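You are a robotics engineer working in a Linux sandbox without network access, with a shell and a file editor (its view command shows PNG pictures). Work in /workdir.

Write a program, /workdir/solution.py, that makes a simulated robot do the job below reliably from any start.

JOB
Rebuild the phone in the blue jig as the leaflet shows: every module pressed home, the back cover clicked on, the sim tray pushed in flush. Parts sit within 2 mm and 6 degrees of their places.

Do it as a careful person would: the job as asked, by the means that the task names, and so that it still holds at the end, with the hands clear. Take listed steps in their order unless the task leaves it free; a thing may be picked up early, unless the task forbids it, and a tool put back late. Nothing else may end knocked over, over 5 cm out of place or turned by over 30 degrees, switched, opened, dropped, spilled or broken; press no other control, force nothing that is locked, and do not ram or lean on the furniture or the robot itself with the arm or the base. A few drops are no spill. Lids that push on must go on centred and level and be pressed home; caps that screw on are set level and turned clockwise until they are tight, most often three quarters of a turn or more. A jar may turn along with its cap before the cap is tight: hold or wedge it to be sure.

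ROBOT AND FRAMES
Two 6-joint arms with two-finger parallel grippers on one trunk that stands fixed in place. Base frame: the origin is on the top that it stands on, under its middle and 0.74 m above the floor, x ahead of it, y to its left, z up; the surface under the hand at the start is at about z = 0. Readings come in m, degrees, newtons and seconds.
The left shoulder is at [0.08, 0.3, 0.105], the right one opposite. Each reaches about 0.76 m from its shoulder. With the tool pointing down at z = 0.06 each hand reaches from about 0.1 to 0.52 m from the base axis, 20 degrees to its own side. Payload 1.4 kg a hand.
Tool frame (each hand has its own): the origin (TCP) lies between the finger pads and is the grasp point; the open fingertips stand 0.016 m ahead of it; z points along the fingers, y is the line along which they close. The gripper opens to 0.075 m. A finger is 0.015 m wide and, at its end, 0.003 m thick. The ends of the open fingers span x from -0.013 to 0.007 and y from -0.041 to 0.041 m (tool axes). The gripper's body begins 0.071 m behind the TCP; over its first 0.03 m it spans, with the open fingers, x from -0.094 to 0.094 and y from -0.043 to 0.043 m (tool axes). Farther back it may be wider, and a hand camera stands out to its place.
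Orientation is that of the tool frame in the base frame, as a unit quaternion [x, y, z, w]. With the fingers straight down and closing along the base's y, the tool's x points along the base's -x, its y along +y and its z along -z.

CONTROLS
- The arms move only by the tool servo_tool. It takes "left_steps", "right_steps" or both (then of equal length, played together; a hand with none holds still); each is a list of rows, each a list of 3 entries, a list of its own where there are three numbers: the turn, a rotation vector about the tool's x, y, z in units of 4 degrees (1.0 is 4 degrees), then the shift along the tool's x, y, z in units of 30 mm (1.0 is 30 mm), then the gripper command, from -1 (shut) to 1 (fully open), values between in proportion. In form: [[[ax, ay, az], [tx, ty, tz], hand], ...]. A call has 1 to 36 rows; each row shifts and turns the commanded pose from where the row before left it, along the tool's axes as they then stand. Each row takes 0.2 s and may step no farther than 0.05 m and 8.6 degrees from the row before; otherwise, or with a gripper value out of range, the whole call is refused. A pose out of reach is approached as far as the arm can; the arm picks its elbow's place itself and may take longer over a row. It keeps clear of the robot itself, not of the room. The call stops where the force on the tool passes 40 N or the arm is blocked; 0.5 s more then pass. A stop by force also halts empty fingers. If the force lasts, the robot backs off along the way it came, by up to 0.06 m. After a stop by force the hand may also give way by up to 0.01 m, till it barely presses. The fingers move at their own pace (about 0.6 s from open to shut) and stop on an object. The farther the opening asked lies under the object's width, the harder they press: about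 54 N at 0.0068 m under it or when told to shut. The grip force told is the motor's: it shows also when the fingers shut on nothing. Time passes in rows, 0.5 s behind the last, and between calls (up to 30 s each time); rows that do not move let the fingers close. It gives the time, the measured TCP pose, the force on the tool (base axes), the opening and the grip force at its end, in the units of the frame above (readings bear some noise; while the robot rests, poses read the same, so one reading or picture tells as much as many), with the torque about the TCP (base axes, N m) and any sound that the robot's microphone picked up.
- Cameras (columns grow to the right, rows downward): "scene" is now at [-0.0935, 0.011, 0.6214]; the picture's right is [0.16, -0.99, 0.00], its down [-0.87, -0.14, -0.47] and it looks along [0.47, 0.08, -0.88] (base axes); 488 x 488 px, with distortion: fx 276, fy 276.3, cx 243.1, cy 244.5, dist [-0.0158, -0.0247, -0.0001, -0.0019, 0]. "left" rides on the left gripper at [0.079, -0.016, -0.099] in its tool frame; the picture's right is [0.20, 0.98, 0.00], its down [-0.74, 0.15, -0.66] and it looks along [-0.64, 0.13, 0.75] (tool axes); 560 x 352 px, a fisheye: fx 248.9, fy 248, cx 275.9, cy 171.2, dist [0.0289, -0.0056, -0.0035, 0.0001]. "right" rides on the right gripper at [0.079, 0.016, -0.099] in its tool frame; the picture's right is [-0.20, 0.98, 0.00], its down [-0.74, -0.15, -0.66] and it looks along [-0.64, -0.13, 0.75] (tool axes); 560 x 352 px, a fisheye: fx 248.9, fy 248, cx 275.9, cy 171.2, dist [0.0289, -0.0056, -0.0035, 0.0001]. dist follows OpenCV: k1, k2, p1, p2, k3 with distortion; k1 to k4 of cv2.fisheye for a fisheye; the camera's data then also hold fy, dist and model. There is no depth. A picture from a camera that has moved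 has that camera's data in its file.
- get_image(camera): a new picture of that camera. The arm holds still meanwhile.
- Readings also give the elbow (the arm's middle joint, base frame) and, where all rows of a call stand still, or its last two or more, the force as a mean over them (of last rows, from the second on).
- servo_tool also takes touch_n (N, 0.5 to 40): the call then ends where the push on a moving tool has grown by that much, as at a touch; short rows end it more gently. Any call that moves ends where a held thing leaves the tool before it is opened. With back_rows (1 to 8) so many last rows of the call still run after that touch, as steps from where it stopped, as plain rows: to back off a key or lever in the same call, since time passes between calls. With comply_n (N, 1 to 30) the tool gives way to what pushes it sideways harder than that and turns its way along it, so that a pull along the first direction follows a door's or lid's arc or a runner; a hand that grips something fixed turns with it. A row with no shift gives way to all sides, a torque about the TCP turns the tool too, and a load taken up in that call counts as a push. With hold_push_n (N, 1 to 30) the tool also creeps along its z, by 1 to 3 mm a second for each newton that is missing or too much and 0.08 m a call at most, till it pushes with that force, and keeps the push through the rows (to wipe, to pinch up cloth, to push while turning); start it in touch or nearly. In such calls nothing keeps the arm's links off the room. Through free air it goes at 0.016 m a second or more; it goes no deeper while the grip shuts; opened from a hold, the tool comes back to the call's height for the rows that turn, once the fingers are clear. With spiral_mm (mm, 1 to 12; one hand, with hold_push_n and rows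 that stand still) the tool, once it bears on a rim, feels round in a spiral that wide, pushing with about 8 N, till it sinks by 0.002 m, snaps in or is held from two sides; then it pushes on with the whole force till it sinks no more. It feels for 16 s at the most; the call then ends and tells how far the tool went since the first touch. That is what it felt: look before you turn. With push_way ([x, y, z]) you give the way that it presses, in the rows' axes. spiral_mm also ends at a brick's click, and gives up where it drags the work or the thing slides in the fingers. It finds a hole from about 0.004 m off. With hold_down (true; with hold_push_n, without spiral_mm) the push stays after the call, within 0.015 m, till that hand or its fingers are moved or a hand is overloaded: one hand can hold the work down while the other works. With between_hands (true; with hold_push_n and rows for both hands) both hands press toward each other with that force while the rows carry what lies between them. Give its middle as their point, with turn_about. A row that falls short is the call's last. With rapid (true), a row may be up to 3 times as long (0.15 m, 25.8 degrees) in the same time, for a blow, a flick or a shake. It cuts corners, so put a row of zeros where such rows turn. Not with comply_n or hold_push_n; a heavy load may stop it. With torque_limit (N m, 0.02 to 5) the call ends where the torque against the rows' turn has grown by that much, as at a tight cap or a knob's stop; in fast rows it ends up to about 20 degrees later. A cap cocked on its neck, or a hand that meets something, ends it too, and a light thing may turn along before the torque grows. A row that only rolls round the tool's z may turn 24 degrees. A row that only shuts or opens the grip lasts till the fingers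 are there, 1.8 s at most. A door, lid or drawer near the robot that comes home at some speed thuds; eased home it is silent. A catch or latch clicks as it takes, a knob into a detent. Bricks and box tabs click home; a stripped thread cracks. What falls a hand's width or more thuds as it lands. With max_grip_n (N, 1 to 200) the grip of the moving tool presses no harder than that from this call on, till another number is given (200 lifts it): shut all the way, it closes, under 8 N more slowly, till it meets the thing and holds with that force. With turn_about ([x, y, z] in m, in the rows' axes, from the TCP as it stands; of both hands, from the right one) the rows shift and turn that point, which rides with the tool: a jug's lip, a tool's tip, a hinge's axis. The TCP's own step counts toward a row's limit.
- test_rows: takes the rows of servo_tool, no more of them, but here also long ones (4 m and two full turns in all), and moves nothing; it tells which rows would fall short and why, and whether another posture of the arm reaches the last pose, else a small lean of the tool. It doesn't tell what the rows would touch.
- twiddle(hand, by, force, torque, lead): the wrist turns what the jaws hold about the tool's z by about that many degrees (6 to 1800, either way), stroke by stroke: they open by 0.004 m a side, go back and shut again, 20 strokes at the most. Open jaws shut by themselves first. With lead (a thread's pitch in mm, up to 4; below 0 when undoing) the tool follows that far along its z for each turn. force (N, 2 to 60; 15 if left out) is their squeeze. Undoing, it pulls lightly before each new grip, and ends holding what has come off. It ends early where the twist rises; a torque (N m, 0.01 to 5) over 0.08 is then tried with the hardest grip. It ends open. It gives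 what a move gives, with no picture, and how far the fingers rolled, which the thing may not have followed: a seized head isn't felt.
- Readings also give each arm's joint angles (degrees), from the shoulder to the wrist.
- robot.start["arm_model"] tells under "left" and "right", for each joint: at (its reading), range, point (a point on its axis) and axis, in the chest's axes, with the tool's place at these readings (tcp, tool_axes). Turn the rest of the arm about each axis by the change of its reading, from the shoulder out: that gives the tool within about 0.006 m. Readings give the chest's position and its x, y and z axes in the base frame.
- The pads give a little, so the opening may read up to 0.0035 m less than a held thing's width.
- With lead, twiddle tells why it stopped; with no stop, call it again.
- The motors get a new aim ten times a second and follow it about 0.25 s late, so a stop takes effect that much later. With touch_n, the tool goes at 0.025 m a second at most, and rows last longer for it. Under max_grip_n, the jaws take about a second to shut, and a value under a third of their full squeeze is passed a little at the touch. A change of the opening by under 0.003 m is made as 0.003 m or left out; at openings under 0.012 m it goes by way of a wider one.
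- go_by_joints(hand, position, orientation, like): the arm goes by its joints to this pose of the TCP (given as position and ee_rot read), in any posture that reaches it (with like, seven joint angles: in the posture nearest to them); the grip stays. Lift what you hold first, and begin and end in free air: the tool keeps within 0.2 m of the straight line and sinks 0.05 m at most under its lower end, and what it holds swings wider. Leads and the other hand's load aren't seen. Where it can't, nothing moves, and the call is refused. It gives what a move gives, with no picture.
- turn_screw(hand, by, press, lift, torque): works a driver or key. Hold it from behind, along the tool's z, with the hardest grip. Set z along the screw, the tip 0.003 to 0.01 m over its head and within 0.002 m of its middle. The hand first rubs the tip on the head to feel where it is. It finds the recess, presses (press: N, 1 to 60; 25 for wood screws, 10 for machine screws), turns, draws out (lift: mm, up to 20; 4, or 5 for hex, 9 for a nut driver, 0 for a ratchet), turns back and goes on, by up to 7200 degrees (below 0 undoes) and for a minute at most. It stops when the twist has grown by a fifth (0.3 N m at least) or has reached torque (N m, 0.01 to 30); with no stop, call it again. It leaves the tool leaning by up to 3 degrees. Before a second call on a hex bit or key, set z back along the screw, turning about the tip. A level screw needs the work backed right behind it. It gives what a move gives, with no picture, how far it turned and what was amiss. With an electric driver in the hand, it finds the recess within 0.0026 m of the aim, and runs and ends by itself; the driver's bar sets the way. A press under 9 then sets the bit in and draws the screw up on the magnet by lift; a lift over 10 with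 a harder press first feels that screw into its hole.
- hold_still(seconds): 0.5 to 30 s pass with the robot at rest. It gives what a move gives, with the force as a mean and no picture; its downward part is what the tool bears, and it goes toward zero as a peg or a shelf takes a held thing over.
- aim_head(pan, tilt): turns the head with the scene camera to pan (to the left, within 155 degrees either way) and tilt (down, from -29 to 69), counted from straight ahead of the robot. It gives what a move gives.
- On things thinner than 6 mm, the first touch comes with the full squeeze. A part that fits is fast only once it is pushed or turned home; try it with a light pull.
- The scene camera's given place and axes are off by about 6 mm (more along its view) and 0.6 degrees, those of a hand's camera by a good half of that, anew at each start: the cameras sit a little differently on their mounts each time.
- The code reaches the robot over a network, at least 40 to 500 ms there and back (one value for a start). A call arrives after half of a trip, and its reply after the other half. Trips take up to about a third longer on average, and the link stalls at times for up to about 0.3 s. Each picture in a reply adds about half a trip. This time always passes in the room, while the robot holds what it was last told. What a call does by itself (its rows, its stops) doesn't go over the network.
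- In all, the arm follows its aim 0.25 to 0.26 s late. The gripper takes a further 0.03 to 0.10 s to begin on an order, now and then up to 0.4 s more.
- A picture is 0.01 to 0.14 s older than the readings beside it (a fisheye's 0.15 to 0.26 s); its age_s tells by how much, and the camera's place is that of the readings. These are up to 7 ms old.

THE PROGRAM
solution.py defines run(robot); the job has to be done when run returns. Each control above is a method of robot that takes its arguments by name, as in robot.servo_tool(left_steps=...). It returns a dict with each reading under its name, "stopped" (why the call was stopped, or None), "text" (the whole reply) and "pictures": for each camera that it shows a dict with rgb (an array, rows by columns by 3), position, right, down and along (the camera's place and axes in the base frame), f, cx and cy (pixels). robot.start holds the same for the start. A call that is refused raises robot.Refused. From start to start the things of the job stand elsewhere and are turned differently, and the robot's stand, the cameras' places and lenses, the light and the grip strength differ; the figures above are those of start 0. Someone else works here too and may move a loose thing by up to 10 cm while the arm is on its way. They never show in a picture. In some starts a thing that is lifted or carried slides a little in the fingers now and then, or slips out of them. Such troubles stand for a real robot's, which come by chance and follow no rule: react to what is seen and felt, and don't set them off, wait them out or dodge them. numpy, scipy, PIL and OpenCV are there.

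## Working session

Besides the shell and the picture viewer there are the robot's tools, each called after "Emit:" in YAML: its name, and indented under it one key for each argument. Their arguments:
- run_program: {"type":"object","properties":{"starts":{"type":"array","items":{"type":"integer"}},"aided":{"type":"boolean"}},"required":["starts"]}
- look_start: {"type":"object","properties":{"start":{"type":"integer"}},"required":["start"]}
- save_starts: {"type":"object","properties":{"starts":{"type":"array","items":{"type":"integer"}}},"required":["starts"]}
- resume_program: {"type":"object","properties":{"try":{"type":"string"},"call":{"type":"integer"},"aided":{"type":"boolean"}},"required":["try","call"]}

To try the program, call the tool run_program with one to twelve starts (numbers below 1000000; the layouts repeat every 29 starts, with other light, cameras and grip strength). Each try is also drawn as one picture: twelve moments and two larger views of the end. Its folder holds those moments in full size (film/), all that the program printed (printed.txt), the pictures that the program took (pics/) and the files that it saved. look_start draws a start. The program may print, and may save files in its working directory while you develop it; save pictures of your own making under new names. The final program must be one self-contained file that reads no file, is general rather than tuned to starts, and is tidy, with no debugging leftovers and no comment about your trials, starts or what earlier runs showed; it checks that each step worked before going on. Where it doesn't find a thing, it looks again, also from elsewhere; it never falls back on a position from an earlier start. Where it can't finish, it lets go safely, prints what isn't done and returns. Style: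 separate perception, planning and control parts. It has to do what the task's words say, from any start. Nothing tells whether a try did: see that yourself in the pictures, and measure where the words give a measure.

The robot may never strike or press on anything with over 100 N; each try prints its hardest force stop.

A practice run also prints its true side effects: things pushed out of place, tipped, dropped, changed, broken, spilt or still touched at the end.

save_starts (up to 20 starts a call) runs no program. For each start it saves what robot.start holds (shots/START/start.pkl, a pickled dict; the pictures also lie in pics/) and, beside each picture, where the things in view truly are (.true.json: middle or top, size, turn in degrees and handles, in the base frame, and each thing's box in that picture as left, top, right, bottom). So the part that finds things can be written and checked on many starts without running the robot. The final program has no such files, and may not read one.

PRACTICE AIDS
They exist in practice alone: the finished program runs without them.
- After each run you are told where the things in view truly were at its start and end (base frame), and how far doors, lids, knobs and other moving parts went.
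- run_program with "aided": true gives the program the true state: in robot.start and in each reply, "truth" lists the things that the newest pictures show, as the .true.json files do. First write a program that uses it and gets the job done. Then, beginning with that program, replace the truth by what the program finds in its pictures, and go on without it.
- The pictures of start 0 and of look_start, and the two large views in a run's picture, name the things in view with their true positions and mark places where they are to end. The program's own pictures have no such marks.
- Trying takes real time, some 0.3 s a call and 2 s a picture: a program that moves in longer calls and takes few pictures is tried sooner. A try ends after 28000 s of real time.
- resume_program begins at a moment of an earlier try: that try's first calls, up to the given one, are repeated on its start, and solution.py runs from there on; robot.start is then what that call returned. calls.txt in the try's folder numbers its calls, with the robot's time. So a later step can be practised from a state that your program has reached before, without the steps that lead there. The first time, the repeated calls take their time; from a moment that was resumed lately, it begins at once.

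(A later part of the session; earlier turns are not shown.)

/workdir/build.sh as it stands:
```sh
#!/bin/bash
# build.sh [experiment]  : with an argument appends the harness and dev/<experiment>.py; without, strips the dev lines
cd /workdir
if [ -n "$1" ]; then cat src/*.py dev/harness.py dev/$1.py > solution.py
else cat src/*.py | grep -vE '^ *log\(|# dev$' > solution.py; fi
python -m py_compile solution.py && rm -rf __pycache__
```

```bash
cd /workdir && ls runs | tail -12; grep -n "== @8[0-9]\b" runs/050_start276/log.txt | head; grep -n "== @41[0-9]\b" runs/050_start277/log.txt | head;  grep -n "== @5[23][0-9]\b" runs/050_start276/log.txt | head; cat dev/harness.py
```

```text
049_start269
049_start270
049_start271
049_start272
049_start273
049_start274
050_start275
050_start276
050_start277
050_start278
050_start279
050_start280
158:== @83 find main board  wall 261
162:== @85 recover main board wall 266
163:== @85 survey wall 266
166:== @86 recover main board wall 267
167:== @86 survey wall 267
170:== @87 recover main board wall 269
171:== @87 survey wall 269
174:== @88 recover main board wall 270
175:== @88 survey wall 270
179:== @89 retire wall 271
738:== @410 survey wall 898
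749:== @412 find small camera  wall 903
754:== @415 confirm small camera  wall 917
760:== @418 fetch small camera wall 932
761:== @418 choose small camera  wall 932
762:== @418 stop_over small camera  wall 932
763:== @418 choose small camera  wall 940
765:== @419 choose small camera  wall 949
766:== @419 choose small camera  wall 950
776:== @525 lay_in loudspeaker wall 1012
784:== @530 recover loudspeaker wall 1022
788:== @532 survey wall 1023
800:== @534 find loudspeaker  wall 1029
805:== @537 confirm loudspeaker  wall 1046


import pickle, time, os
np.set_printoptions(suppress=True, linewidth=220, precision=2)
LOG = open('log.txt', 'w')
def log(*a): print(*a, file=LOG, flush=True)
JOB = []
RESUME = open('/workdir/dev/resume.txt').read().split() if os.path.exists('/workdir/dev/resume.txt') else []
class Spy:
    def __init__(s, robot):
        s.r = robot; s.start = robot.start; s.Refused = robot.Refused; s.n = 0; s.pics = 0; s.rec = []; s.truth = robot.start.get('truth'); s.looks = {}; s.states = {}; s.saved = None
        if RESUME:
            d = pickle.load(open('/workdir/runs/%s/states.pkl' % RESUME[0], 'rb')); s.n = int(RESUME[1]); s.start = d['start']; s.saved = d['states'][s.n]; s.pics = s.saved['pics']
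    def __getattr__(s, name):
        def call(**k):
            t = time.time(); r = getattr(s.r, name)(**k); s.n += 1
            if r.get('truth'): s.truth = r['truth']
            s.rec.append((name, k, {a: b for a, b in r.items()}))
            if name == 'get_image': s.pics += 1; log('   #%d picture %d %s' % (s.n, s.pics, k['camera'])); return r
            if name == 'test_rows': log('   #%d test' % s.n, r['text'][:150].replace('\n', ' ')); return r
            h = 'left' if 'left_steps' in k or k.get('hand') == 'left' else 'right'
            extra = [l[:110] for l in r['text'].split('\n') if not l.startswith(('clock', 'left_', 'right_', 'chest', 'head', 'left joints', 'right joints'))]
            log('   #%d %s %s rows %d %s t=%.1f F=%s op=%.1f gf=%s' % (s.n, name[:5], h, len(k.get(h + '_steps', [])), {a: b for a, b in k.items() if not a.endswith('_steps')} or '', r['clock'], r[h + '_force'], r[h + '_opening'] * 1000, r[h + '_grip_force']), 'NOTE %s' % extra if extra else '')
            return r
        return call
    def save(s):
        pickle.dump(dict(start=s.start, rec=s.rec, looks=s.looks, first_pic=s.saved['pics'] if s.saved else 0), open('rec.pkl', 'wb'))
        pickle.dump(dict(start=s.start, states=s.states), open('states.pkl', 'wb'))
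def snap(scene, hand, name, focus=None, k=3):
    image, bodies = scene.last
    w = window_of(hand.lens, [focus or bodies[0]], 25 if focus else 8)
    if min(p.stop - p.start for p in w) < 8: return
    s = Comparison(hand.lens, image, bodies, w)
    im = np.hstack([((a.clip(0, 255) / 255) ** 0.7 * 255)[::-1, ::-1, ::-1] for a in (s.seen, s.model)]).astype(np.uint8)
    cv2.imwrite(name + '.png', cv2.resize(im, None, fx=k, fy=k, interpolation=cv2.INTER_CUBIC))
def true_of(robot, name):
    for t in robot.truth or []:
        if name in t['name'] and 'centre' in t: return np.array(t['centre']) * 1000, (t['yaw'] + 270) % 360 - 180, t['tilt'], np.array(t['foot_top_z']) * 1000
real_run = run
def run(robot):
    robot = Spy(robot)
    try: main(robot)
    finally:
        if JOB: robot.states[robot.n] = state_of(JOB[0], robot); log('== @%d end' % robot.n)
        robot.save()
def state_of(job, robot):
    return pickle.loads(pickle.dumps(dict(pics=robot.pics, state=job.estimate.state, cov=job.estimate.covariance, busy=job.busy, grasp=job.grasp and vars(job.grasp), taken_from=job.taken_from, afar=job.scene.from_afar, charts=job.scene.charts, head=job.scene.head_turn,
        hands={k: {a: b for a, b in vars(h).items() if a not in ('robot', 'estimate', 'chain', 'lens')} for k, h in job.hands.items()},
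        parts={p.name: vars(w) for p, w in job.scene.parts.items()})))
def restore(job, robot):
    d = robot.saved
    if not d: return False
    n = len(d['state']); job.estimate.state[:n] = d['state']; job.estimate.covariance[:n, :n] = d['cov']; job.busy = (d['busy'] or [None])[0] if isinstance(d['busy'], list) else d['busy']
    if d.get('grasp'): job.grasp = Grasp(**d['grasp'])
    job.taken_from = d.get('taken_from'); job.scene.from_afar = d.get('afar', {}); job.scene.head_turn = d.get('head', 0); job.scene.charts = d.get('charts') or [d['room']]
    for k, h in d['hands'].items(): vars(job.hands[k]).update(h); job.hands[k].sounds = job.sounds
    job.scene.parts.update({p: Whereabouts(**d['parts'][p.name]) for p in LEAFLET_ORDER if p.name in d['parts']})
    return True
def instrument(job, robot, snaps=True):
    JOB.append(job); S = job.scene; E = job.estimate; old = S.look
    def look(hand, fixture, part=None, freedom=None, **k):
        t = time.time(); before = hand.tip; r = old(hand, fixture, part, freedom, **k)
        a = S.last[1][0]; b = S.last[1][2] if len(S.last[1]) > 2 else None
        msg = 'L%d %s m%.2f s%.1f jump %s tip %s' % (robot.pics, fixture[:3], a.match, getattr(E, 'surprise', -1), (hand.tip - before)[:3, 3].round(1), (inverse(E.place(fixture)) @ hand.tip)[:3, 3].round(1))
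        if b is not None and b.covariance is not None:
            ref = flat_pose(*part.seat) if fixture == 'jig' else flat_pose(*part.post[:2], POST_TOP) if part.post else np.eye(4)
            msg += ' | m%.2f e%.2f px%d rel %s' % (b.match, b.evidence, b.pixels, twist_of(inverse(a.pose @ ref) @ b.pose).round(1))
        tr = true_of(robot, part.name) if part is not None and robot.truth else None
        if tr: msg += ' TRUE %s %.0f tilt %s' % (tr[0], tr[1], tr[2])
        log(msg)
        robot.looks[robot.pics] = dict(side=hand.side, fixture=fixture, part=part and part.name, call=robot.n, anchor=a.pose, subject=None if b is None else b.pose, mount=hand.mount, opening=hand.opening, parts={p.name: dict(vars(w)) for p, w in S.parts.items()}, truth=robot.truth, angles=hand.angles, tip=hand.tip, place=E.place(fixture))
        if snaps and (b is not None or part is not None): snap(S, hand, 'L%03d' % robot.pics, b or a, 3 if b else 2)
        return r
    S.look = look
    note = S.note
    def noted(part, place, *a):
        note(part, place, *a); log('NOTE', part.name, S.parts[part].holder, (place @ part.centre)[:3, 3].round(), round(yaw_of(place)), 'tilt', round(tilt_of(place)), 'TRUE', true_of(robot, part.name))
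    S.note = noted
    for name in [n for n in vars(Job) if not n.startswith('_') and n not in ('seat', 'travel', 'align', 'take_turn', 'look', 'reachable', 'watch_load', 'watch_part', 'mend', 'build_in', 'visits', 'shift', 'stance', 'first_reachable') and callable(vars(Job)[n])]:
        def wrapped(*a, _f=getattr(job, name), _n=name, **k):
            robot.states[robot.n] = state_of(job, robot)
            log('== @%d' % robot.n, _n, *[getattr(x, 'name', None) or (x.side + ' yaw %.0f pitch %.0f' % (yaw_of(x.pose @ pose(turn=(0, 180, 0))), -np.degrees(np.arcsin(x.pose[2, 0]))) + ' cost %.1f' % x.cost if isinstance(x, Grasp) else '') for x in a], 'wall %.0f' % (time.time() - T0)); return _f(*a, **k)
        setattr(job, name, wrapped)
T0 = time.time()
```

```bash
cd /workdir && ./build.sh exp15 && echo "050_start276 85 main main x" > dev/resume.txt && sed -n 150,165p runs/050_start276/log.txt | cut -c1-200
```

```text
   #78 servo left rows 4  t=175.1 F=[-0.1, -0.3, -1.9] op=31.5 gf=15.6 
== @78 set_down main board  wall 245
   #79 servo left rows 6  t=177.2 F=[0.9, 0.8, -0.1] op=31.5 gf=15.0 
   #80 servo left rows 26  t=183.3 F=[0.4, -0.3, 1.7] op=31.5 gf=15.4 
   #81 servo left rows 5  t=185.1 F=[-0.9, 4.0, 0.7] op=31.5 gf=14.9 
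NOTE main board main board [ 181. -170.   38.] -30 tilt 76 TRUE (array([ 178., -171.,   33.]), 148.0, 77, array([ 6., 59.]))
   #82 servo left rows 1  t=186.2 F=[-0.5, -1.0, 0.6] op=43.7 gf=0.0 
   #83 servo left rows 4  t=187.8 F=[0.5, -1.8, -0.3] op=43.7 gf=0.1 
== @83 find main board  wall 261
   #84 servo left rows 4  t=189.6 F=[-0.2, -0.2, -0.3] op=43.7 gf=0.0 
   #85 servo left rows 28  t=191.5 F=[1.8, 3.5, -2.9] op=43.7 gf=0.1 NOTE ["left hand out of reach, approached as far as the arm can: row 5 (row 5: the arm would meet the robot's body; s"]
TROUBLE main board the left hand did not get through: out of reach
== @85 recover main board wall 266
== @85 survey wall 266
   #86 servo left rows 22  t=192.6 F=[0.3, 0.5, -0.3] op=43.7 gf=0.0 NOTE ["left hand out of reach, approached as far as the arm can: row 1 (row 1: the arm would meet the robot's body; s"]
TROUBLE main board the left hand did not get through: out of reach
```

Emit:
resume_program:
  try: "050_start276"
  call: 85
  aided: true

```text
start 276: the program ran to its end; ended at 294 s after 56 calls; force stops 0; side effects: none; picture: runs/051_start276/film.png
truly, at the start (base frame, m): earpiece middle [0.355, 0.178, 0.017], turned -87.0 degrees; vibration motor middle [0.341, -0.191, 0.017], turned -94.0 degrees; phone battery middle [0.283, -0.16, 0.017], turned -94.0 degrees; loaded sim tray middle [0.298, 0.149, 0.015], turned -87.0 degrees; main board middle [0.248, 0.205, 0.016], turned -87.0 degrees; shield plate middle [0.241, 0.147, 0.015], turned -87.0 degrees; radio shield middle [0.356, 0.14, 0.015], turned -87.0 degrees; large camera middle [0.311, 0.214, 0.018], turned -87.0 degrees; small camera middle [0.353, 0.216, 0.018], turned -87.0 degrees; port board middle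 [0.279, -0.226, 0.016], turned -94.0 degrees; loudspeaker middle [0.338, -0.231, 0.017], turned -94.0 degrees; link strip middle [0.387, -0.188, 0.017], turned -94.0 degrees; back cover middle [0.169, 0.037, 0.004], turned -175.0 degrees; thumb nut middle [0.418, 0.34, 0.015], turned 90.0 degrees; beeper middle [0.362, 0.344, 0.014], turned -90.0 degrees; coin battery middle [0.332, 0.344, 0.016], turned -90.0 degrees
truly, at the end (base frame, m): earpiece middle [0.355, 0.178, 0.017], turned -87.0 degrees; vibration motor middle [0.341, -0.191, 0.017], turned -94.0 degrees; phone battery middle [0.283, -0.16, 0.017], turned -94.0 degrees; loaded sim tray middle [0.298, 0.149, 0.015], turned -87.0 degrees; main board middle [0.318, -0.001, 0.029], turned -90.0 degrees; shield plate middle [0.241, 0.147, 0.015], turned -87.0 degrees; radio shield middle [0.356, 0.14, 0.015], turned -87.0 degrees; large camera middle [0.311, 0.214, 0.018], turned -87.0 degrees; small camera middle [0.353, 0.216, 0.018], turned -87.0 degrees; port board middle [0.318, -0.087, 0.027], turned -90.0 degrees; loudspeaker middle [0.338, -0.231, 0.017], turned -94.0 degrees; link strip middle [0.387, -0.188, 0.017], turned -94.0 degrees; back cover middle [0.169, 0.037, 0.004], turned -175.0 degrees; socket clamp middle [0.272, 0.358, 0.016], turned -90.0 degrees; coin battery middle [0.332, 0.344, 0.016], turned -90.0 degrees; chip rest middle [0.308, 0.39, 0.01], turned -90.0 degrees
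```

```bash
cd /workdir && grep -E "DETOUR|TROUBLE|RESULT|TURN|NOTE m" runs/051_start276/log.txt | cut -c1-200; echo "050_start277 418 small small" > dev/resume.txt
```

```text
DETOUR [array([206., -68.,  85.]), array([274., -68.,  85.]), array([300., 330., 145.]), array([245., 330., 145.]), array([245., 330., 145.])]
NOTE main board main board [ 163. -154.    2.] 142 tilt 0 TRUE (array([ 162., -157.,    2.]), 142.0, 0, array([0., 3.]))
RESULT main board (array([318.,  -1.,  29.]), 0.0, 0, array([28., 31.])) (array([318., -30.,  26.]), 0.0, 0, array([22., 30.]))
```

Emit:
resume_program:
  try: "050_start277"
  call: 418
  aided: true

```text
start 277: the program ran to its end; ended at 929 s after 95 calls; force stops 0; side effects: none; picture: runs/052_start277/film.png
truly, at the start (base frame, m): earpiece middle [0.296, 0.277, 0.017], turned -101.0 degrees; phone battery middle [0.152, -0.062, 0.017], turned -99.0 degrees; loaded sim tray middle [0.234, 0.262, 0.015], turned -101.0 degrees; main board middle [0.199, 0.328, 0.016], turned -101.0 degrees; shield plate middle [0.178, 0.273, 0.015], turned -101.0 degrees; radio shield middle [0.289, 0.239, 0.015], turned -101.0 degrees; large camera middle [0.262, 0.322, 0.018], turned -101.0 degrees; small camera middle [0.303, 0.314, 0.018], turned -101.0 degrees; port board middle [0.143, -0.128, 0.016], turned -99.0 degrees; loudspeaker middle [0.201, -0.137, 0.017], turned -99.0 degrees; link strip middle [0.254, -0.099, 0.017], turned -99.0 degrees; back cover middle [0.112, 0.115, 0.004], turned 171.0 degrees; thumb nut middle [0.428, 0.44, 0.015], turned 90.0 degrees; thumb nut middle [0.368, 0.44, 0.015], turned 90.0 degrees; phone leaflet middle [0.522, 0.167, 0.133], turned -101.0 degrees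; beeper middle [0.312, 0.444, 0.014], turned -90.0 degrees
truly, at the end (base frame, m): earpiece middle [0.251, 0.125, 0.028], turned -90.0 degrees; vibration motor middle [0.208, -0.098, 0.017], turned -99.0 degrees; phone battery middle [0.153, -0.063, 0.017], turned -99.0 degrees; loaded sim tray middle [0.234, 0.262, 0.015], turned -101.0 degrees; main board middle [0.268, 0.099, 0.029], turned -90.0 degrees; shield plate middle [0.258, 0.099, 0.031], turned -90.0 degrees; radio shield middle [0.283, 0.107, 0.031], turned -90.0 degrees; large camera middle [0.262, 0.322, 0.018], turned -101.0 degrees; small camera middle [0.279, 0.168, 0.006], turned -70.0 degrees; port board middle [0.268, 0.013, 0.027], turned -90.0 degrees; loudspeaker middle [0.201, -0.137, 0.017], turned -99.0 degrees; link strip middle [0.254, -0.099, 0.017], turned -99.0 degrees; back cover middle [0.112, 0.115, 0.004], turned 171.0 degrees; board rest middle [0.237, 0.29, 0.008], turned -101.0 degrees; socket clamp middle [0.222, 0.458, 0.016], turned -90.0 degrees; coin battery middle [0.282, 0.444, 0.016], turned -90.0 degrees
Trouble with the small camera: the small camera is not where it was
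Trouble with the small camera: the left hand cannot reach so far
Trouble with the small camera: the left hand cannot reach so far
Trouble with the small camera: the left hand cannot reach so far
Trouble with the small camera: the left hand cannot reach so far
solution.py:2501: RuntimeWarning: invalid value encountered in arcsin
  log('== @%d' % robot.n, _n, *[getattr(x, 'name', None) or (x.side + ' yaw %.0f pitch %.0f' % (yaw_of(x.pose @ pose(turn=(0, 180, 0))), -np.degrees(np.arcsin(x.pose[2, 0]))) + ' cost %.1f' % x.cost if isinstance(x, Grasp) else '') for x in a], 'wall %.0f' % (time.time() - T0)); return _f(*a, **k)
Trouble with the small camera: the left hand cannot reach so far
```

```bash
cd /workdir; grep -vE "^   #" runs/052_start277/log.txt | cut -c1-230 | head -90
```

```text
== @418 fit_in small camera wall 551
== @418 fetch small camera wall 551
== @418 choose small camera  wall 551
== @418 stop_over small camera  wall 551
== @418 choose small camera  wall 565
== @419 choose small camera  wall 574
== @419 choose small camera  wall 575
== @420 choose small camera  wall 576
== @420 choose small camera  wall 576
== @421 choose small camera  wall 577
== @421 choose small camera  wall 577
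== @422 choose small camera  wall 578
== @422 choose small camera  wall 578
== @423 choose small camera  wall 579
== @423 choose small camera  wall 580
== @424 choose small camera  wall 580
== @424 choose small camera  wall 581
== @425 choose small camera  wall 582
== @425 choose small camera  wall 582
== @426 choose small camera  wall 583
== @426 turn_over small camera  wall 583
== @426 drag_out small camera wall 584
L104 jig m0.89 s1.0 jump [-0.1  0.4  0.1] tip [12.1 80.3 54.3] | m0.86 e0.73 px432 rel [ 10.1  25.7 -18.6   0.6  -1.2  36.6] TRUE [280. 151.  10.] -145 tilt 0
DRAG [ 0. 30.  0.] [297.02 146.61  13.58] [-1.   -0.03 -0.  ]
== @434 find small camera  wall 602
search [(np.float64(1.79), array([297., 162.,   8.]), 31, 15), (np.float64(1.26), array([295., 169.,  31.]), -2, 10), (np.float64(0.84), array([296., 161.,   7.]), 100, 174), (np.float64(0.76), array([297., 161.,   8.]), -154, 77)
== @438 confirm small camera  wall 619
confirm [(np.float64(1.8), array([297., 161.,   8.]), 28, 30), (np.float64(1.77), array([297., 161.,   7.]), 28, 31), (np.float64(1.44), array([297., 162.,   8.]), 167, 15), (np.float64(1.16), array([295., 167.,  28.]), 170, 14)]
confirm [(np.float64(1.7), array([297., 161.,   8.]), 28, 30), (np.float64(1.68), array([297., 161.,   7.]), 28, 31), (np.float64(1.68), array([297., 161.,   7.]), 30, 36), (np.float64(1.51), array([297., 161.,   7.]), -173, 31), 
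confirm [(np.float64(1.67), array([297., 161.,   8.]), 28, 30), (np.float64(1.66), array([297., 161.,   7.]), 28, 31), (np.float64(1.65), array([297., 161.,   7.]), 30, 36), (np.float64(1.65), array([297., 161.,   7.]), 28, 38), (
NOTE small camera jig [297. 161.   8.] 28 tilt 30 TRUE (array([280., 164.,   7.]), -143.0, 37, array([-1., 15.]))
== @447 turn_over small camera  wall 681
TURN left 3 [  0.15   0.     2.06  -0.   162.87   0.  ] 6.15 tip [380.   190.     2.78] [ 0.26  0.   -0.97] tilt 2.133822702225271
== @448 pick small camera left yaw 0 pitch 17 cost 7.5 wall 690
L109 jig m0.87 s1.9 jump [ 0.2 -0.7 -0.2] tip [12.  93.8 52. ] | m0.73 e0.45 px512 rel [ 10.2  37.7 -20.2 -30.9   8.2  29.3] TRUE [280. 164.   7.] -143 tilt 37
L110 jig m0.87 s2.4 jump [ 0.3 -0.5 -0.4] tip [12.4 94.2 18.7] | m0.60 e0.57 px461 rel [ 10.9  37.7 -21.3 -31.6   8.3  30.4] TRUE [280. 164.   7.] -143 tilt 37
L111 jig m0.85 s0.9 jump [ 0.3 -0.1 -0.1] tip [13.5 93.8  6. ] | m0.40 e0.31 px398 rel [  8.1  39.9 -22.  -34.3  11.5  49.4] TRUE [280. 166.   7.] -158 tilt 72
TROUBLE small camera the small camera is not where it was
== @456 recover small camera wall 706
== @456 survey wall 706
afar 0.55 0.89 [269.  70.]
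afar 0.54 0.66 [269.  70.]
afar 0.31 0.35 [316. 115.]
afar 0.6 0.87 [236. 291.]
afar 0.53 0.65 [235. 291.]
afar 0.46 0.81 [195. -95.]
afar 0.7 0.85 [112. 115.]
afar 0.61 0.62 [111. 115.]
afar 0.51 0.5 [ 92. 117.]
== @459 find small camera  wall 717
search [(np.float64(1.65), array([296., 164.,   5.]), -161, 90)]
== @462 confirm small camera  wall 732
confirm [(np.float64(1.76), array([296., 163.,   5.]), -159, 90), (np.float64(1.75), array([296., 163.,   5.]), -160, 90)]
NOTE small camera jig [296. 163.   5.] -159 tilt 90 TRUE (array([279., 168.,   6.]), 20.0, 90, array([ 0., 12.]))
== @465 fetch small camera wall 751
== @465 turn_over small camera  wall 751
TURN left 2 [ -0.    -2.82  -1.8  -87.26 -87.26 -55.59] 9.35 tip [400.   310.     3.81] [ 0.21 -0.37 -0.91] tilt 39.99999999999994
== @466 pick small camera left yaw -90 pitch -65 cost 6.3 wall 756
L115 jig m0.88 s3.3 jump [0.1 0.9 0.3] tip [14.8 92.5 53.9] | m0.93 e0.77 px589 rel [ 11.   39.8 -18.5 -89.3 -17.7  14.5] TRUE [279. 168.   6.] 20 tilt 90
TROUBLE small camera the left hand cannot reach so far
== @468 recover small camera wall 760
== @468 survey wall 760
afar 0.55 0.88 [269.  70.]
afar 0.54 0.66 [269.  70.]
afar 0.3 0.35 [316. 115.]
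afar 0.6 0.87 [235. 291.]
afar 0.53 0.65 [235. 291.]
afar 0.46 0.81 [195. -95.]
afar 0.7 0.86 [112. 115.]
afar 0.61 0.62 [111. 115.]
afar 0.51 0.5 [ 92. 117.]
== @470 find small camera  wall 767
search [(np.float64(1.64), array([296., 164.,   5.]), -161, 90), (np.float64(0.85), array([294., 169.,   4.]), 25, 0)]
== @473 confirm small camera  wall 783
confirm [(np.float64(1.8), array([296., 163.,   5.]), -160, 90), (np.float64(1.78), array([297., 163.,   5.]), -160, 90)]
NOTE small camera jig [296. 163.   5.] -160 tilt 90 TRUE (array([279., 168.,   6.]), 20.0, 90, array([ 0., 12.]))
== @476 fetch small camera wall 801
== @476 turn_over small camera  wall 801
TURN left 2 [ -0.    -3.36  -2.15 -78.03 -78.03 -63.18] 9.35 tip [ 360.   -150.      5.21] [-0.29 -0.5  -0.82] tilt 42.99999999999996
== @477 pick small camera left yaw -90 pitch -78 cost 3.0 wall 807
L119 jig m0.88 s4.0 jump [-0.1  0.9  0.6] tip [14.3 92.8 54.7] | m0.96 e0.72 px517 rel [ 11.2  39.4 -19.1 -89.3 -17.6  14.3] TRUE [279. 168.   6.] 20 tilt 90
TROUBLE small camera the left hand cannot reach so far
== @479 recover small camera wall 811
== @479 survey wall 811
afar 0.55 0.88 [269.  70.]
afar 0.54 0.66 [269.  70.]
afar 0.3 0.35 [316. 115.]
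afar 0.6 0.87 [235. 291.]
afar 0.52 0.66 [235. 291.]
afar 0.46 0.81 [195. -95.]
```

```bash
cd /workdir && cat src/f_scene.py | sed -n 1,390p
```

```text
# ----------------------------------------------------------------------------
# Perception: what lies where.
# ----------------------------------------------------------------------------

WORK_AREA = (40, 640, -450, 500)
CELL = 4
SEARCH_RADIUS = 130.0
STEEPNESS = 2.15

# How far a part may be off in a look: shift and turn in its own axes.
LYING = (1.5, 1.5, 0.02, 0.05, 0.05, 4)
LANDED = (1.5, 1.5, 0.5, 3, 3, 5)
ASTRAY = (3, 3, 1, 2, 2, 8)
TUMBLED = (3, 3, 1, 10, 10, 10)
SLIDING = (3, 0.3, 0.1, 0.3, 1, 1)
HELD = (2.5, 0.1, 0.5, 0.2, 3, 0.3)  # in the tip's axes


@dataclass
class Whereabouts:
    """A part's pose on its `holder`: a fixture, a hand, or, where it lies loose, itself.
    It is `astray` where it has come to lie by chance."""
    holder: str
    pose: np.ndarray
    astray: bool = False


@dataclass
class Sighting:
    """What a look showed: whether it found the fixture, and the part's pose on its holder if it found that."""
    fixture: bool
    part: np.ndarray = None


def square(centre, radius):
    return np.repeat(centre[:2], 2) + (-radius, radius, -radius, radius)


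def cell_values(chart, places):
    """What a chart of the work area's cells holds at some places."""
    cells = ((places[..., :2] - WORK_AREA[::2]) / CELL).round().astype(int).clip(0, np.subtract(chart.shape[::-1], 1))
    return chart[cells[..., 1], cells[..., 0]]


def best_first(entries):
    return sorted(entries, key=lambda entry: -entry[0])


def fingers_of(hand):
    """What a hand hides in the pictures of its own camera."""
    return Body(finger_solids(hand.opening, 0.3) + PALM, hand.mount, mask=True)


def least_turned(part, place, like):
    """Of the poses in which a part looks the same, the one most like another."""
    turn = yaw_of(inverse(place) @ like)
    return place @ flat_pose(0, 0, 0, turn - wrap(turn, part.symmetry))


def alike(part, place, other, shift, turn):
    """Whether two poses of a part differ by less than a shift and a turn."""
    apart = twist_of(inverse(other) @ least_turned(part, place, other))
    return np.linalg.norm(apart[:3]) < shift and np.linalg.norm(apart[3:]) < turn


def near_seat(part, where):
    """Whether a part lies so near its seat that pushing it is all that is left to do."""
    shift = (20, 3) if part is SIM_TRAY else 3
    return (where.holder == "jig" and (abs(where.pose[:2, 3] - part.seat[:2]) < shift).all()
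            and where.pose[2, 3] > part.seat[2] - 3
            and tilt_of(where.pose) < 20 and abs(wrap(yaw_of(where.pose), part.symmetry)) < 8)


def is_home(offset):
    """Whether a part whose top is so far off its place lies down in its seat."""
    return abs(offset[:2]).max() < 1.6 and offset[2] < 0.55


def lie_of(part, place):
    """The way of lying that is nearest to a pose."""
    return min(part.lies, key=lambda lie: tilt_of(place @ inverse(lie)))


def come_to_rest(part, place, eye, relief):
    """One camera cannot tell near from far: slide a pose along the line of sight
    until the part bears on what is under it. Where it can lie level there, it does."""
    lie, middle = lie_of(part, place), (place @ part.centre)[:3, 3]
    level = flat_pose(*middle, yaw_of(place @ inverse(lie))) @ at_height(lie @ part.centre, 0) @ inverse(part.centre)
    ray = (middle - eye) / (eye[2] - middle[2])
    for frame in (level, place):
        sink = 0.0
        for sinks in (np.arange(-20, 20.0), np.linspace(0, 1, 6)):
            points = carry(frame, part.skin) + (sink + sinks[:, None, None]) * ray
            gaps = points[..., 2] - relief(points.reshape(-1, 3)).reshape(len(sinks), -1)
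            free = gaps.min(1) > 0
            touches = np.flatnonzero(free[:-1] & ~free[1:])
            if len(touches) == 0:
                return place
            touch = touches[abs(sinks[touches]).argmin()]
            sink += sinks[touch]
        bearing = carry(lie, part.skin[gaps[touch] < 0.5])[:, :2]
        steady = 0.25 * carry(lie, part.skin)[:, :2].max(0).clip(0, 8)
        if frame is place or len(bearing) and (bearing.min(0) < -steady).all() and (bearing.max(0) > steady).all():
            return pose(sink * ray) @ frame


class Scene:
    """The fixtures and the parts as the cameras have shown them."""

    GOOD_MATCH = 0.53
    AS_EXPECTED = 0.73  # a part that gleams, or is as dark as its pocket, shows by its outline more than by its colours

    def __init__(self, robot, estimate):
        self.robot, self.estimate = robot, estimate
        self.lens = Lens(robot.start["pictures"]["scene"])
        self.parts = {part: Whereabouts(part.rest, flat_pose(*part.post[:2], POST_TOP)) if part.rest else
                      Whereabouts(part.name, np.eye(4)) for part in LEAFLET_ORDER}
        self.head_turn = 0
        self.from_afar = {}
        self.charts = []

    def solids_of(self, fixture, without=None):
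        return FIXTURES.get(fixture, []) + [solid for part, where in self.parts.items()
                                            if where.holder == fixture and part is not without
                                            for solid in moved(part.solids, where.pose)]

    def place_of(self, part):
        return self.estimate.place(self.parts[part].holder) @ self.parts[part].pose

    def standing(self, part):
        """Names of the fixtures and of the parts that lie by themselves, one part aside."""
        loose = [other.name for other, where in self.parts.items() if where.holder == other.name != part.name]
        return [*FIXTURES, *loose]

    def surroundings(self, part):
        """Solids and place of everything that is known to be on the table, a part aside."""
        return [(self.solids_of(name, part), self.estimate.place(name)) for name in self.standing(part)]

    def relief(self, part):
        """A function that tells how high a part's surroundings are under some points."""
        groups = self.surroundings(part)
        return lambda points: np.max([surface(solids, carry(inverse(place), points)[:, :2])
                                      for solids, place in groups], 0)

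    def note(self, part, place, holders=FIXTURES):
        """Record that a part lies astray at a place, on one of these fixtures or by itself."""
        place = least_turned(part, place, self.estimate.place("jig"))
        for holder in holders:
            offset = (inverse(self.estimate.place(holder)) @ place)[:2, 3]
            if (abs(offset) < FIXTURES[holder][0].cage[-1, :2] + 10).all():
                break
        else:
            holder = part.name
            self.estimate.put(holder, place, 3.0)
            self.from_afar.pop(holder, None)
        self.parts[part] = Whereabouts(holder, inverse(self.estimate.place(holder)) @ place, True)

    def follow(self, part, seen, eye):
        """Take in a measured pose of a part on its holder. A part on its post is held to be
        exactly in place unless it is clearly not."""
        where = self.parts[part]
        if where.astray and where.holder in FIXTURES:
            holder = self.estimate.place(where.holder)
            seen = inverse(holder) @ come_to_rest(part, holder @ seen, eye, self.relief(part))
        if where.astray or not alike(part, seen, where.pose, 1.2, 7):
            where.pose = least_turned(part, seen, where.pose)

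    def follow_slide(self, part, seen, eye):
        """Take in a held part's measured pose if it has clearly slid. Only the shift across the line of sight shows."""
        where = self.parts[part]
        ray = (where.pose[:3, 3] - eye) * (1, 0, 1)
        log("drift", (seen - where.pose)[:3, 3], turn_of(seen @ inverse(where.pose)))
        seen = pose(ray * (ray @ (where.pose - seen)[:3, 3]) / (ray @ ray)) @ seen
        if not alike(part, seen, where.pose, 1.6, 8):
            log("ADOPT", (seen - where.pose)[:3, 3])
            where.pose = seen

    def overview(self, turn=0):
        """A picture from the scene camera, with the head turned so far from where it began."""
        if turn != self.head_turn:
            pan, tilt = self.robot.start["head pan, tilt"]
            self.robot.aim_head(pan=pan + turn, tilt=tilt)
            self.head_turn = turn
        return self.robot.get_image(camera="scene")["pictures"]["scene"]

    def bare_table(self, picture):
        """Which cells of the work area show nothing but the table in a picture of the scene camera."""
        seen, inside, _ = top_view(self.lens, np.float32(picture["rgb"]), camera_pose(picture), WORK_AREA, 0, CELL)
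        hue = np.log(soften(seen, 0.8) + 20)
        hue -= hue.mean(-1, keepdims=True)
        return inside & (np.linalg.norm(hue - np.median(hue[inside], 0), axis=-1) < 0.13)

    def find_from_afar(self, picture, solids, before=None):
        """Where a large thing stands in a picture of the scene camera, if it shows: near where it
        stood `before`, or anywhere. Unlike its likeness on the leaflet, it has bare table around it."""
        area = WORK_AREA if before is None else square(before[:3, 3], SEARCH_RADIUS)
        image, camera, bare = picture["rgb"].astype(np.float32), camera_pose(picture), self.bare_table(picture)
        height = np.median([solid.points[:, 2].mean() for solid in solids])
        around = np.pad(rounded(*np.ptp(solids[0].points, axis=0)[:2] + 36, 30, 8), ((0, 0), (0, 1)))
        found = []
        for x, y, yaw, score in propose_places(self.lens, image, camera, solids, area, min(height, 16), 3, 3):
            if score > 0.3 and cell_values(bare, carry(flat_pose(x, y, 0, yaw), around)).mean() > 0.25:
                body = Body(solids, inverse(camera) @ flat_pose(x, y, 0, yaw), (8, 8, 0.5, 0.1, 0.1, 5))
                align_body(self.lens, image, [body], body, 5, 1)
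                fit_bodies(self.lens, image, [body], 5)
                log("afar", round(score, 2), round(body.match, 2), (camera @ body.pose)[:2, 3].round())
                unturned = before is not None and abs(wrap(yaw - yaw_of(before))) < 60
                if body.match > (0.45 if unturned else 0.7):
                    found.append((score + body.match + 0.1 * unturned, camera @ body.pose))
        return max(found, key=lambda entry: entry[0])[1] if found else None

    def survey(self, picture, names):
        """Look for large things in a picture of the scene camera, and start anew with those
        that have moved since the last time. Returns the ones that do not show."""
        missing = []
        for name in names:
            before = self.from_afar.get(name)
            place = self.find_from_afar(picture, self.solids_of(name), before)
            if place is None:
                missing.append(name)
                continue
            if before is None or (abs(twist_of(inverse(before) @ place)) > (4, 4, 9, 9, 9, 2)).any():
                self.estimate.put(name, place)
            self.from_afar[name] = place
        return missing

    def covered(self, holders, margin):
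        """Which cells of the work area lie within a margin of these fixtures or loose parts."""
        cells = np.stack(np.meshgrid(np.arange(*WORK_AREA[:2], CELL), np.arange(*WORK_AREA[2:], CELL)), -1)
        places = [(self.estimate.place(name), self.solids_of(name)[0].cage[-1, :2]) for name in holders]
        return np.any([(abs((cells - place[:2, 3]) @ place[:2, :2]) < half + margin).all(-1)
                       for place, half in places], 0)

    def chart(self, picture):
        """Note how far each cell is from the unknown things on the table; inside them it counts below zero."""
        known = self.bare_table(picture) | self.covered(filter(self.solids_of, self.from_afar), 15)
        outside, inside = (cv2.distanceTransform(mask.astype(np.uint8), cv2.DIST_L2, 5) for mask in (known, ~known))
        self.charts.append((outside - inside) * CELL)

    def skyline(self, places):
        """How high the unknown things beyond the arms' feet may be, if they are as steep as the leaflet."""
        return STEEPNESS * (12 - cell_values(self.charts[0], places)) * (places[..., 0] > 300)

    def was_taken(self, place):
        """Whether some unknown thing has stood at a place, or right beside it, from the start."""
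        return cell_values(self.charts[0], place[:3, 3]) < 14

    def ceiling(self, part, places):
        """How high anything but a part may be near some places."""
        unknown = np.where(cell_values(self.charts[-1], places) > 6, 0, np.maximum(self.skyline(places), 40))
        tops = [cell_values(self.covered([name], 10), places) * max(solid.cage[-1, 2] for solid in self.solids_of(name))
                for name in self.standing(part)]
        return np.max([unknown, *tops], 0)

    def clearance(self, part, places):
        """How far table places are from everything but a part."""
        free = (self.charts[-1] > 0) & ~self.covered(self.standing(part), 0)
        return cell_values(cv2.distanceTransform(np.pad(np.uint8(free), 1), cv2.DIST_L2, 5)[1:-1, 1:-1] * CELL, places)

    def calibrate(self, hand, image):
        """Find the open fingers in a picture of their own camera."""
        fingers = Body(finger_solids(hand.opening), hand.mount, (5, 5, 5, 0.3, 0.3, 0.3), (0, 0, -10))
        palm = Body(PALM, hand.mount, mask=True)
        for reach, scale in ((24, 2), (6, 1)):
            align_body(hand.lens, image, [fingers, palm], fingers, reach, scale)
            palm.pose = fingers.pose
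        fit_bodies(hand.lens, image, [fingers, palm], 8)
        if fingers.match > 0.75:
            hand.mount = fingers.pose
        return fingers.match > 0.75

    def _orient(self, hand, image, fixture, part, expected=True):
        """Fit a fixture to a hand's picture, and learn from that where the hand is. A part on it
        or in the hand is drawn where it is `expected`. Returns the fixture, the fingers and that part."""
        place, where = self.estimate.place(fixture), self.parts.get(part)
        apart = part is not None and fixture != part.name
        doubt = self.estimate.doubt(hand.side, hand.angles, fixture)
        shift, turn = max(2.0, 2 * doubt[:3].max()), max(1.0, 2 * doubt[3:].max())
        anchor = Body(self.solids_of(fixture, part if apart else None), inverse(hand.camera) @ place,
                      (shift,) * 3 + (turn,) * 3, (inverse(place) @ hand.tip)[:3, 3])
        bodies = [anchor, fingers_of(hand)]
        if apart and expected and where.holder == hand.side:
            bodies.append(Body(part.solids, hand.mount @ where.pose))
        for reach, scale in ((60, 3), (16, 2), (6, 1))[0 if shift > 9 else 1 if shift > 3 else 2:]:
            align_body(hand.lens, image, bodies, anchor, reach, scale)
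        if apart and expected and where.holder == fixture:
            bodies.append(Body(part.solids, anchor.pose @ where.pose))
        fit_bodies(hand.lens, image, bodies, 5)
        if anchor.match > self.GOOD_MATCH:
            seen = inverse(anchor.pose) @ hand.mount
            axes = np.kron(np.eye(2), seen[:3, :3])
            noise = 9 * axes.T @ anchor.covariance @ axes + 0.04 ** 2 * np.eye(6)
            self.estimate.observe(hand.side, hand.angles, fixture, seen, noise)
        anchor.freedom = None
        self.last = image, bodies  # dev
        return bodies

    def look(self, hand, fixture, part=None, freedom=None):
        """Take a picture with a hand's camera, learn from it where the hand is relative to
        a fixture, and measure a part that is on that fixture or in the hand."""
        image = hand.picture()
        bodies = self._orient(hand, image, fixture, part)
        sighting = Sighting(bodies[0].match > self.GOOD_MATCH)
        if len(bodies) > 2:
            where, subject = self.parts[part], bodies[2]
            holder = hand.mount if where.holder == hand.side else bodies[0].pose
            subject.pose, subject.freedom = holder @ where.pose, freedom
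            if measure(hand.lens, image, bodies, subject) or subject.match + subject.evidence > self.AS_EXPECTED:
                sighting.part = inverse(holder) @ subject.pose
        elif sighting.fixture and part is not None:
            sighting.part = self.parts[part].pose
        return sighting

    def sticks_out(self, hand, part):
        """Whether a picture from above shows the tray sticking out of its slot, by a millimetre or more."""
        image = hand.picture()
        bodies = self._orient(hand, image, "jig", part, False)
        places = [flat_pose(*part.seat) @ pose((-out, 0, 0)) for out in np.arange(1.5, 24)]
        trays = [Body(part.solids, bodies[0].pose @ place) for place in places]
        evidence = [weigh_evidence(hand.lens, image, bodies + [tray], tray) for tray in trays]
        log("protrusion", np.round(evidence, 2))
        out = max(evidence) > 0.28
        self.parts[part] = Whereabouts("jig", places[np.argmax(evidence)] if out else flat_pose(*part.seat))
        return out

    def known_bodies(self, hand, image, part):
        """Everything but a part, with the things that are well in view fitted to a hand's picture."""
        fitted = {}
        for name in self.standing(part):
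            outline = carry(self.estimate.place(name), self.solids_of(name, part)[0].cage)
            if hand.lens.shows(carry(inverse(hand.camera), outline)) > 0.25:
                anchor = self._orient(hand, image, name, part, False)[0]
                if anchor.match > self.GOOD_MATCH:
                    fitted[name] = anchor
        return [fitted.get(name) or Body(self.solids_of(name, part), inverse(hand.camera) @ self.estimate.place(name))
                for name in self.standing(part)] + [fingers_of(hand)]


class View:
    """A picture of a hand's camera in which a lost part is looked for."""

    def __init__(self, scene, hand, part):
        self.part, self.lens, self.image = part, hand.lens, hand.picture()
        self.known = scene.known_bodies(hand, self.image, part)
        self.camera, self.relief, self.skyline = hand.camera, scene.relief(part), scene.skyline
        self.backdrop = Backdrop(self.lens, self.image, self.known)

    def _guesses(self, area):
        """Poses that the part may have in an area, by its colours and by its outline."""
        part, camera, backdrop = self.part, self.camera, self.backdrop
        spots = backdrop.spots(camera, part, area, 4)
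        by_colour = [guess for spot in spots for guess in backdrop.guesses(camera, part, spot)]
        yield from (place for _, place in best_first(by_colour)[:8])
        cell = np.clip(part.size.max() / 30, 0.8, 2.5)
        for lie, ground in product(part.lies[:2], (3, DECK)):
            solids, height = moved(part.solids, lie), ground + part.size[2]
            for x, y, yaw, _ in propose_places(self.lens, backdrop.strange, camera, solids, area, height, cell, 3):
                place = come_to_rest(part, flat_pose(x, y, ground, yaw) @ lie, camera[:3, 3], self.relief)
                if abs((place @ inverse(lie))[2, 3] - ground) < 16:
                    yield place

    def rate(self, guess):
        """A score for the part's being near a pose, and the pose that fits best. Its likeness on the leaflet gets none."""
        subject = Body([*self.part.solids, *self.part.lettering], inverse(self.camera) @ guess, TUMBLED)
        bodies = self.known + [subject]
        if measure(self.lens, self.image, bodies, subject):
            place = come_to_rest(self.part, self.camera @ subject.pose, self.camera[:3, 3], self.relief)
            middle = (place @ self.part.centre)[:3, 3]
            if 0 < middle[2] < TRAVEL_HEIGHT and self.skyline(middle) < 45:
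                marks, spill = weigh_markings(self.lens, self.image, bodies), min(self.backdrop.spill(bodies), 1)
                self.notes = subject.match, subject.evidence, marks, spill, subject.pixels  # dev
                return subject.match + subject.evidence + 0.6 * marks - 0.5 * spill, place
        self.notes = None  # dev
        return 0.0, guess

    def candidates(self, centre, radius):
        """Scores and poses of the different things that look like the part around a place, best first."""
        found = []
        for score, place in best_first(map(self.rate, self._guesses(square(centre, radius)))):
            if score > 0.55 and not any(alike(self.part, place, other, 3, 20) for _, other in found):
                found.append((score, place))
        return found


def verdicts(views, guesses):
    """Mean scores of some poses of a part over several views, each with the best view's own fit, best first."""
    ratings = [[view.rate(guess) for view in views] for guess in guesses]
    return best_first((np.mean([score for score, _ in row]), best_first(row)[0][1]) for row in ratings)
```

```bash
cd /workdir && grep -n -A7 "@466 pick" runs/052_start277/log.txt | cut -c1-220; cat src/a_geometry.py | sed -n 1,153p
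```

```text
106:== @466 pick small camera left yaw -90 pitch -65 cost 6.3 wall 756
107-   #467 servo left rows 8  t=807.3 F=[0.3, -1.1, -0.5] op=20.2 gf=0.1 
108-   #468 picture 115 left
109-L115 jig m0.88 s3.3 jump [0.1 0.9 0.3] tip [14.8 92.5 53.9] | m0.93 e0.77 px589 rel [ 11.   39.8 -18.5 -89.3 -17.7  14.5] TRUE [279. 168.   6.] 20 tilt 90
110-TROUBLE small camera the left hand cannot reach so far
111-== @468 recover small camera wall 760
112-== @468 survey wall 760
113-   #469 servo left rows 11  t=811.0 F=[-0.2, -1.8, -1.1] op=20.2 gf=0.1 
"""Rebuilds the phone in the blue jig, part by part in the leaflet's order.

Perception draws models of the jig, the rests and the parts into the cameras' pictures and fits them there.
A Kalman filter turns these fits into the true places of the things and of the fingertips.
Planning picks a hand and a grasp for each part, and ways to regrasp or turn over one that lies badly.
Control takes each part, lets it go just over its seat, presses it home and checks the outcome.
"""

from dataclasses import dataclass, replace
from itertools import islice, product

import cv2
import numpy as np
import scipy.sparse as sparse
from scipy.spatial import ConvexHull
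from scipy.spatial.transform import Rotation


# ----------------------------------------------------------------------------
# Geometry. Lengths are in mm, angles in degrees, poses are 4 x 4 matrices.
# ----------------------------------------------------------------------------

def pose(shift=(0, 0, 0), turn=(0, 0, 0)):
    """Pose from a shift and a rotation vector."""
    result = np.eye(4)
    result[:3, :3] = Rotation.from_rotvec(turn, degrees=True).as_matrix()
    result[:3, 3] = shift
    return result


def flat_pose(x, y, z=0.0, yaw=0.0):
    return pose((x, y, z), (0, 0, yaw))


def hand_pose(point, yaw, pitch=0.0):
    """Fingers down at a point. At yaw 0 they close along y and the camera looks toward +x;
    a positive pitch leans the fingers the way the camera looks."""
    return flat_pose(*point, yaw) @ pose(turn=(0, 180 - pitch, 0))


def inverse(frame):
    result = np.eye(4)
    result[:3, :3] = frame[:3, :3].T
    result[:3, 3] = -frame[:3, :3].T @ frame[:3, 3]
    return result


def carry(frame, points):
    return np.asarray(points, float) @ frame[:3, :3].T + frame[:3, 3]


def turn_of(frame):
    return Rotation.from_matrix(frame[..., :3, :3]).as_rotvec(degrees=True)


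def twist_of(frame):
    """Shift and rotation vector of a pose, as six numbers."""
    return np.r_[frame[:3, 3], turn_of(frame)]


def yaw_of(frame):
    return np.degrees(np.arctan2(frame[1, 0] - frame[0, 1], frame[0, 0] + frame[1, 1]))


def tilt_of(frame):
    return np.degrees(np.arccos(np.clip(frame[2, 2], -1, 1)))


def raised(frame, height):
    return pose((0, 0, height)) @ frame


def at_height(frame, height):
    return raised(frame, height - frame[2, 3])


def wrap(angle, period=360.0):
    return (angle + period / 2) % period - period / 2


def meeting_point(lines):
    """The point that is nearest to some lines, each given by two of its points."""
    across = [np.eye(3) - np.outer(a - b, a - b) / ((a - b) @ (a - b)) for a, b in lines]
    return np.linalg.solve(sum(across), sum(matrix @ a for matrix, (a, _) in zip(across, lines)))


class Solid:
    """A convex piece of a model: the hull of some points, in one colour.
    With a `floor` colour it is a hollow in the pieces listed before it."""

    def __init__(self, points, colour, floor=None):
        points = np.asarray(points, float)
        planes = ConvexHull(points).equations
        planes = planes[np.unique(planes.round(5) + 0.0, axis=0, return_index=True)[1]]
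        self.points, self.colour, self.floor = points, colour, floor
        self.normals, self.offsets = planes[:, :3], -planes[:, 3]
        low, high = points.min(0), points.max(0)
        steps = [np.linspace(a, b, 2 + int((b - a) / 20)) for a, b in zip(low, high)]
        self.cage = np.stack(np.meshgrid(*steps), -1).reshape(-1, 3)


def prism(outline, z0, z1, colour):
    return Solid([(x, y, z) for x, y in outline for z in (z0, z1)], colour)


def rounded(size_x, size_y, radius, steps=4):
    """Outline of a rectangle with round corners, counter-clockwise."""
    outline = []
    for quarter, (sx, sy) in enumerate([(1, 1), (-1, 1), (-1, -1), (1, -1)]):
        for angle in np.radians(90 * quarter + np.linspace(0, 90, steps if radius else 1)):
            outline.append((sx * (size_x / 2 - radius) + radius * np.cos(angle),
                            sy * (size_y / 2 - radius) + radius * np.sin(angle)))
    return np.array(outline)


def box(x, y, size_x, size_y, z0, z1, colour, radius=0.0):
    return prism(rounded(size_x, size_y, radius) + (x, y), z0, z1, colour)


def span(x0, x1, y0, y1, z0, z1, colour):
    return box((x0 + x1) / 2, (y0 + y1) / 2, abs(x1 - x0), abs(y1 - y0), z0, z1, colour)


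def disc(x, y, diameter, z0, z1, colour):
    angles = np.radians(np.arange(0, 360, 22.5))
    radius = 1.013 * diameter / 2
    return prism(np.c_[x + radius * np.cos(angles), y + radius * np.sin(angles)], z0, z1, colour)


def ring(outer, inner, z0, z1, colour):
    """The wall between two outlines with equally many points."""
    return [prism([outer[i - 1], outer[i], inner[i], inner[i - 1]], z0, z1, colour)
            for i in range(len(outer))]


def moved(solids, frame):
    return [Solid(carry(frame, solid.points), solid.colour, solid.floor) for solid in solids]


def surface(solids, places):
    """Height of the solids' top over level places."""
    heights, (x, y) = np.zeros(len(places)), np.array(places.T, order="C")
    for solid in solids:
        low, high = solid.cage[0], solid.cage[-1]
        near = np.flatnonzero((x > low[0]) & (x < high[0]) & (y > low[1]) & (y < high[1]))
        if len(near) == 0:
            continue
        gaps, slopes = solid.offsets - places[near] @ solid.normals[:, :2].T, solid.normals[:, 2]
        levels = gaps / np.where(abs(slopes) < 1e-6, 1e-6, slopes)
        top, bottom = levels[:, slopes > -1e-6].min(1), levels[:, slopes <= -1e-6].max(1)
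        changed = (top > bottom) & (top > heights[near])
        heights[near[changed]] = (top if solid.floor is None else np.minimum(bottom, heights[near]))[changed]
    return heights
```

```bash
cd /workdir && grep -n -B3 -A12 "lies" src/b_models.py | sed -n 1,80p; grep -n "lies\|lie_of" src/*.py
```

```text
84-    """`grips` are listed best first. `post` is its stand's place and size on its rest.
85-    It takes a `push` of so many newtons at most, looks the same after a turn by `symmetry`,
86-    and its underside is `hollow` so deep. Its `lettering` only serves to tell its faces apart.
87:    `lies` are the poses in which it can lie on a level top: face up, face down, and on its sides."""
88-    name: str
89-    solids: list
90-    rest: str
91-    post: tuple
92-    seat: tuple
93-    grips: list
94-    snaps: bool = True
95-    push: float = 33.0
96-    symmetry: float = 360.0
97-    hollow: float = 0.0
98-    lettering: tuple = ()
99-
--
108-        self.skin = np.vstack([np.c_[grid, sole][tops > 0], np.c_[grid, tops][tops > 0]])
109-        self.centre = pose((0, 0, self.size[2] / 2))
110-        sides = [(90, 0, 0), (0, 90, 0), (-90, 0, 0), (0, -90, 0)][:int(np.ceil(self.symmetry / 90))]
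111:        self.lies = []
112-        for turn in [(0, 0, 0), (180, 0, 0)] + sides:
113-            height = abs(pose(turn=turn)[2, :3]) @ self.size
114-            if height < 7 * self.size[2]:
115:                self.lies.append(pose((0, 0, height / 2), turn) @ inverse(self.centre))
116-
117-    def height(self, place):
118-        return surface(self.solids, np.array([place[:2]], float))[0]
119-
120-
121-def both_ways(size_x, size_y, z):
122-    return [Grip(ACROSS_Y, (0, 0, z), size_y), Grip(ACROSS_X, (0, 0, z), size_x)]
123-
124-
125-def shield_solids(size_x, size_y, height, colour, holes):
126-    inside = Solid(box(0, 0, size_x - 1.6, size_y - 1.6, -0.02, 2, colour).points, colour, colour)
127-    return [box(0, 0, size_x, size_y, 0, height, colour, 1.5), inside] + [
src/a_geometry.py:5:Planning picks a hand and a grasp for each part, and ways to regrasp or turn over one that lies badly.
src/b_models.py:87:    `lies` are the poses in which it can lie on a level top: face up, face down, and on its sides."""
src/b_models.py:111:        self.lies = []
src/b_models.py:115:                self.lies.append(pose((0, 0, height / 2), turn) @ inverse(self.centre))
src/d_search.py:31:    """Likeliest places (x, y, yaw) of a model lying level in an area, best first."""
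src/d_search.py:131:        for lie in part.lies:
src/f_scene.py:4:# Perception: what lies where.
src/f_scene.py:23:    """A part's pose on its `holder`: a fixture, a hand, or, where it lies loose, itself.
src/f_scene.py:69:    """Whether a part lies so near its seat that pushing it is all that is left to do."""
src/f_scene.py:77:    """Whether a part whose top is so far off its place lies down in its seat."""
src/f_scene.py:81:def lie_of(part, place):
src/f_scene.py:83:    return min(part.lies, key=lambda lie: tilt_of(place @ inverse(lie)))
src/f_scene.py:89:    lie, middle = lie_of(part, place), (place @ part.centre)[:3, 3]
src/f_scene.py:148:        """Record that a part lies astray at a place, on one of these fixtures or by itself."""
src/f_scene.py:357:        for lie, ground in product(part.lies[:2], (3, DECK)):
src/g_plan.py:33:    and whether they have to go down until they touch what the part lies on."""
src/g_plan.py:169:    """The ways to hold a part however it lies: by two sides of its main block, in the middle or near an end."""
src/g_plan.py:191:    thin, length = len(part.lies) == 2, part.size.max()
src/g_plan.py:208:    """Grasps of a part that lies awkwardly, each with a tip pose to let it go at a free place; best first."""
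src/i_job.py:125:        """See that a part lies where it is thought to, and follow it if it has shifted."""
src/i_job.py:146:        """Look closely at what may be a part, until it is clear how it lies. Returns a score and its pose."""
src/i_job.py:244:        """Take a part however it lies, turn it toward face up, let it go at a free place and see how it has landed."""
src/i_job.py:257:            raise Trouble(f"no hand gets at the {part.name} where it lies")
```

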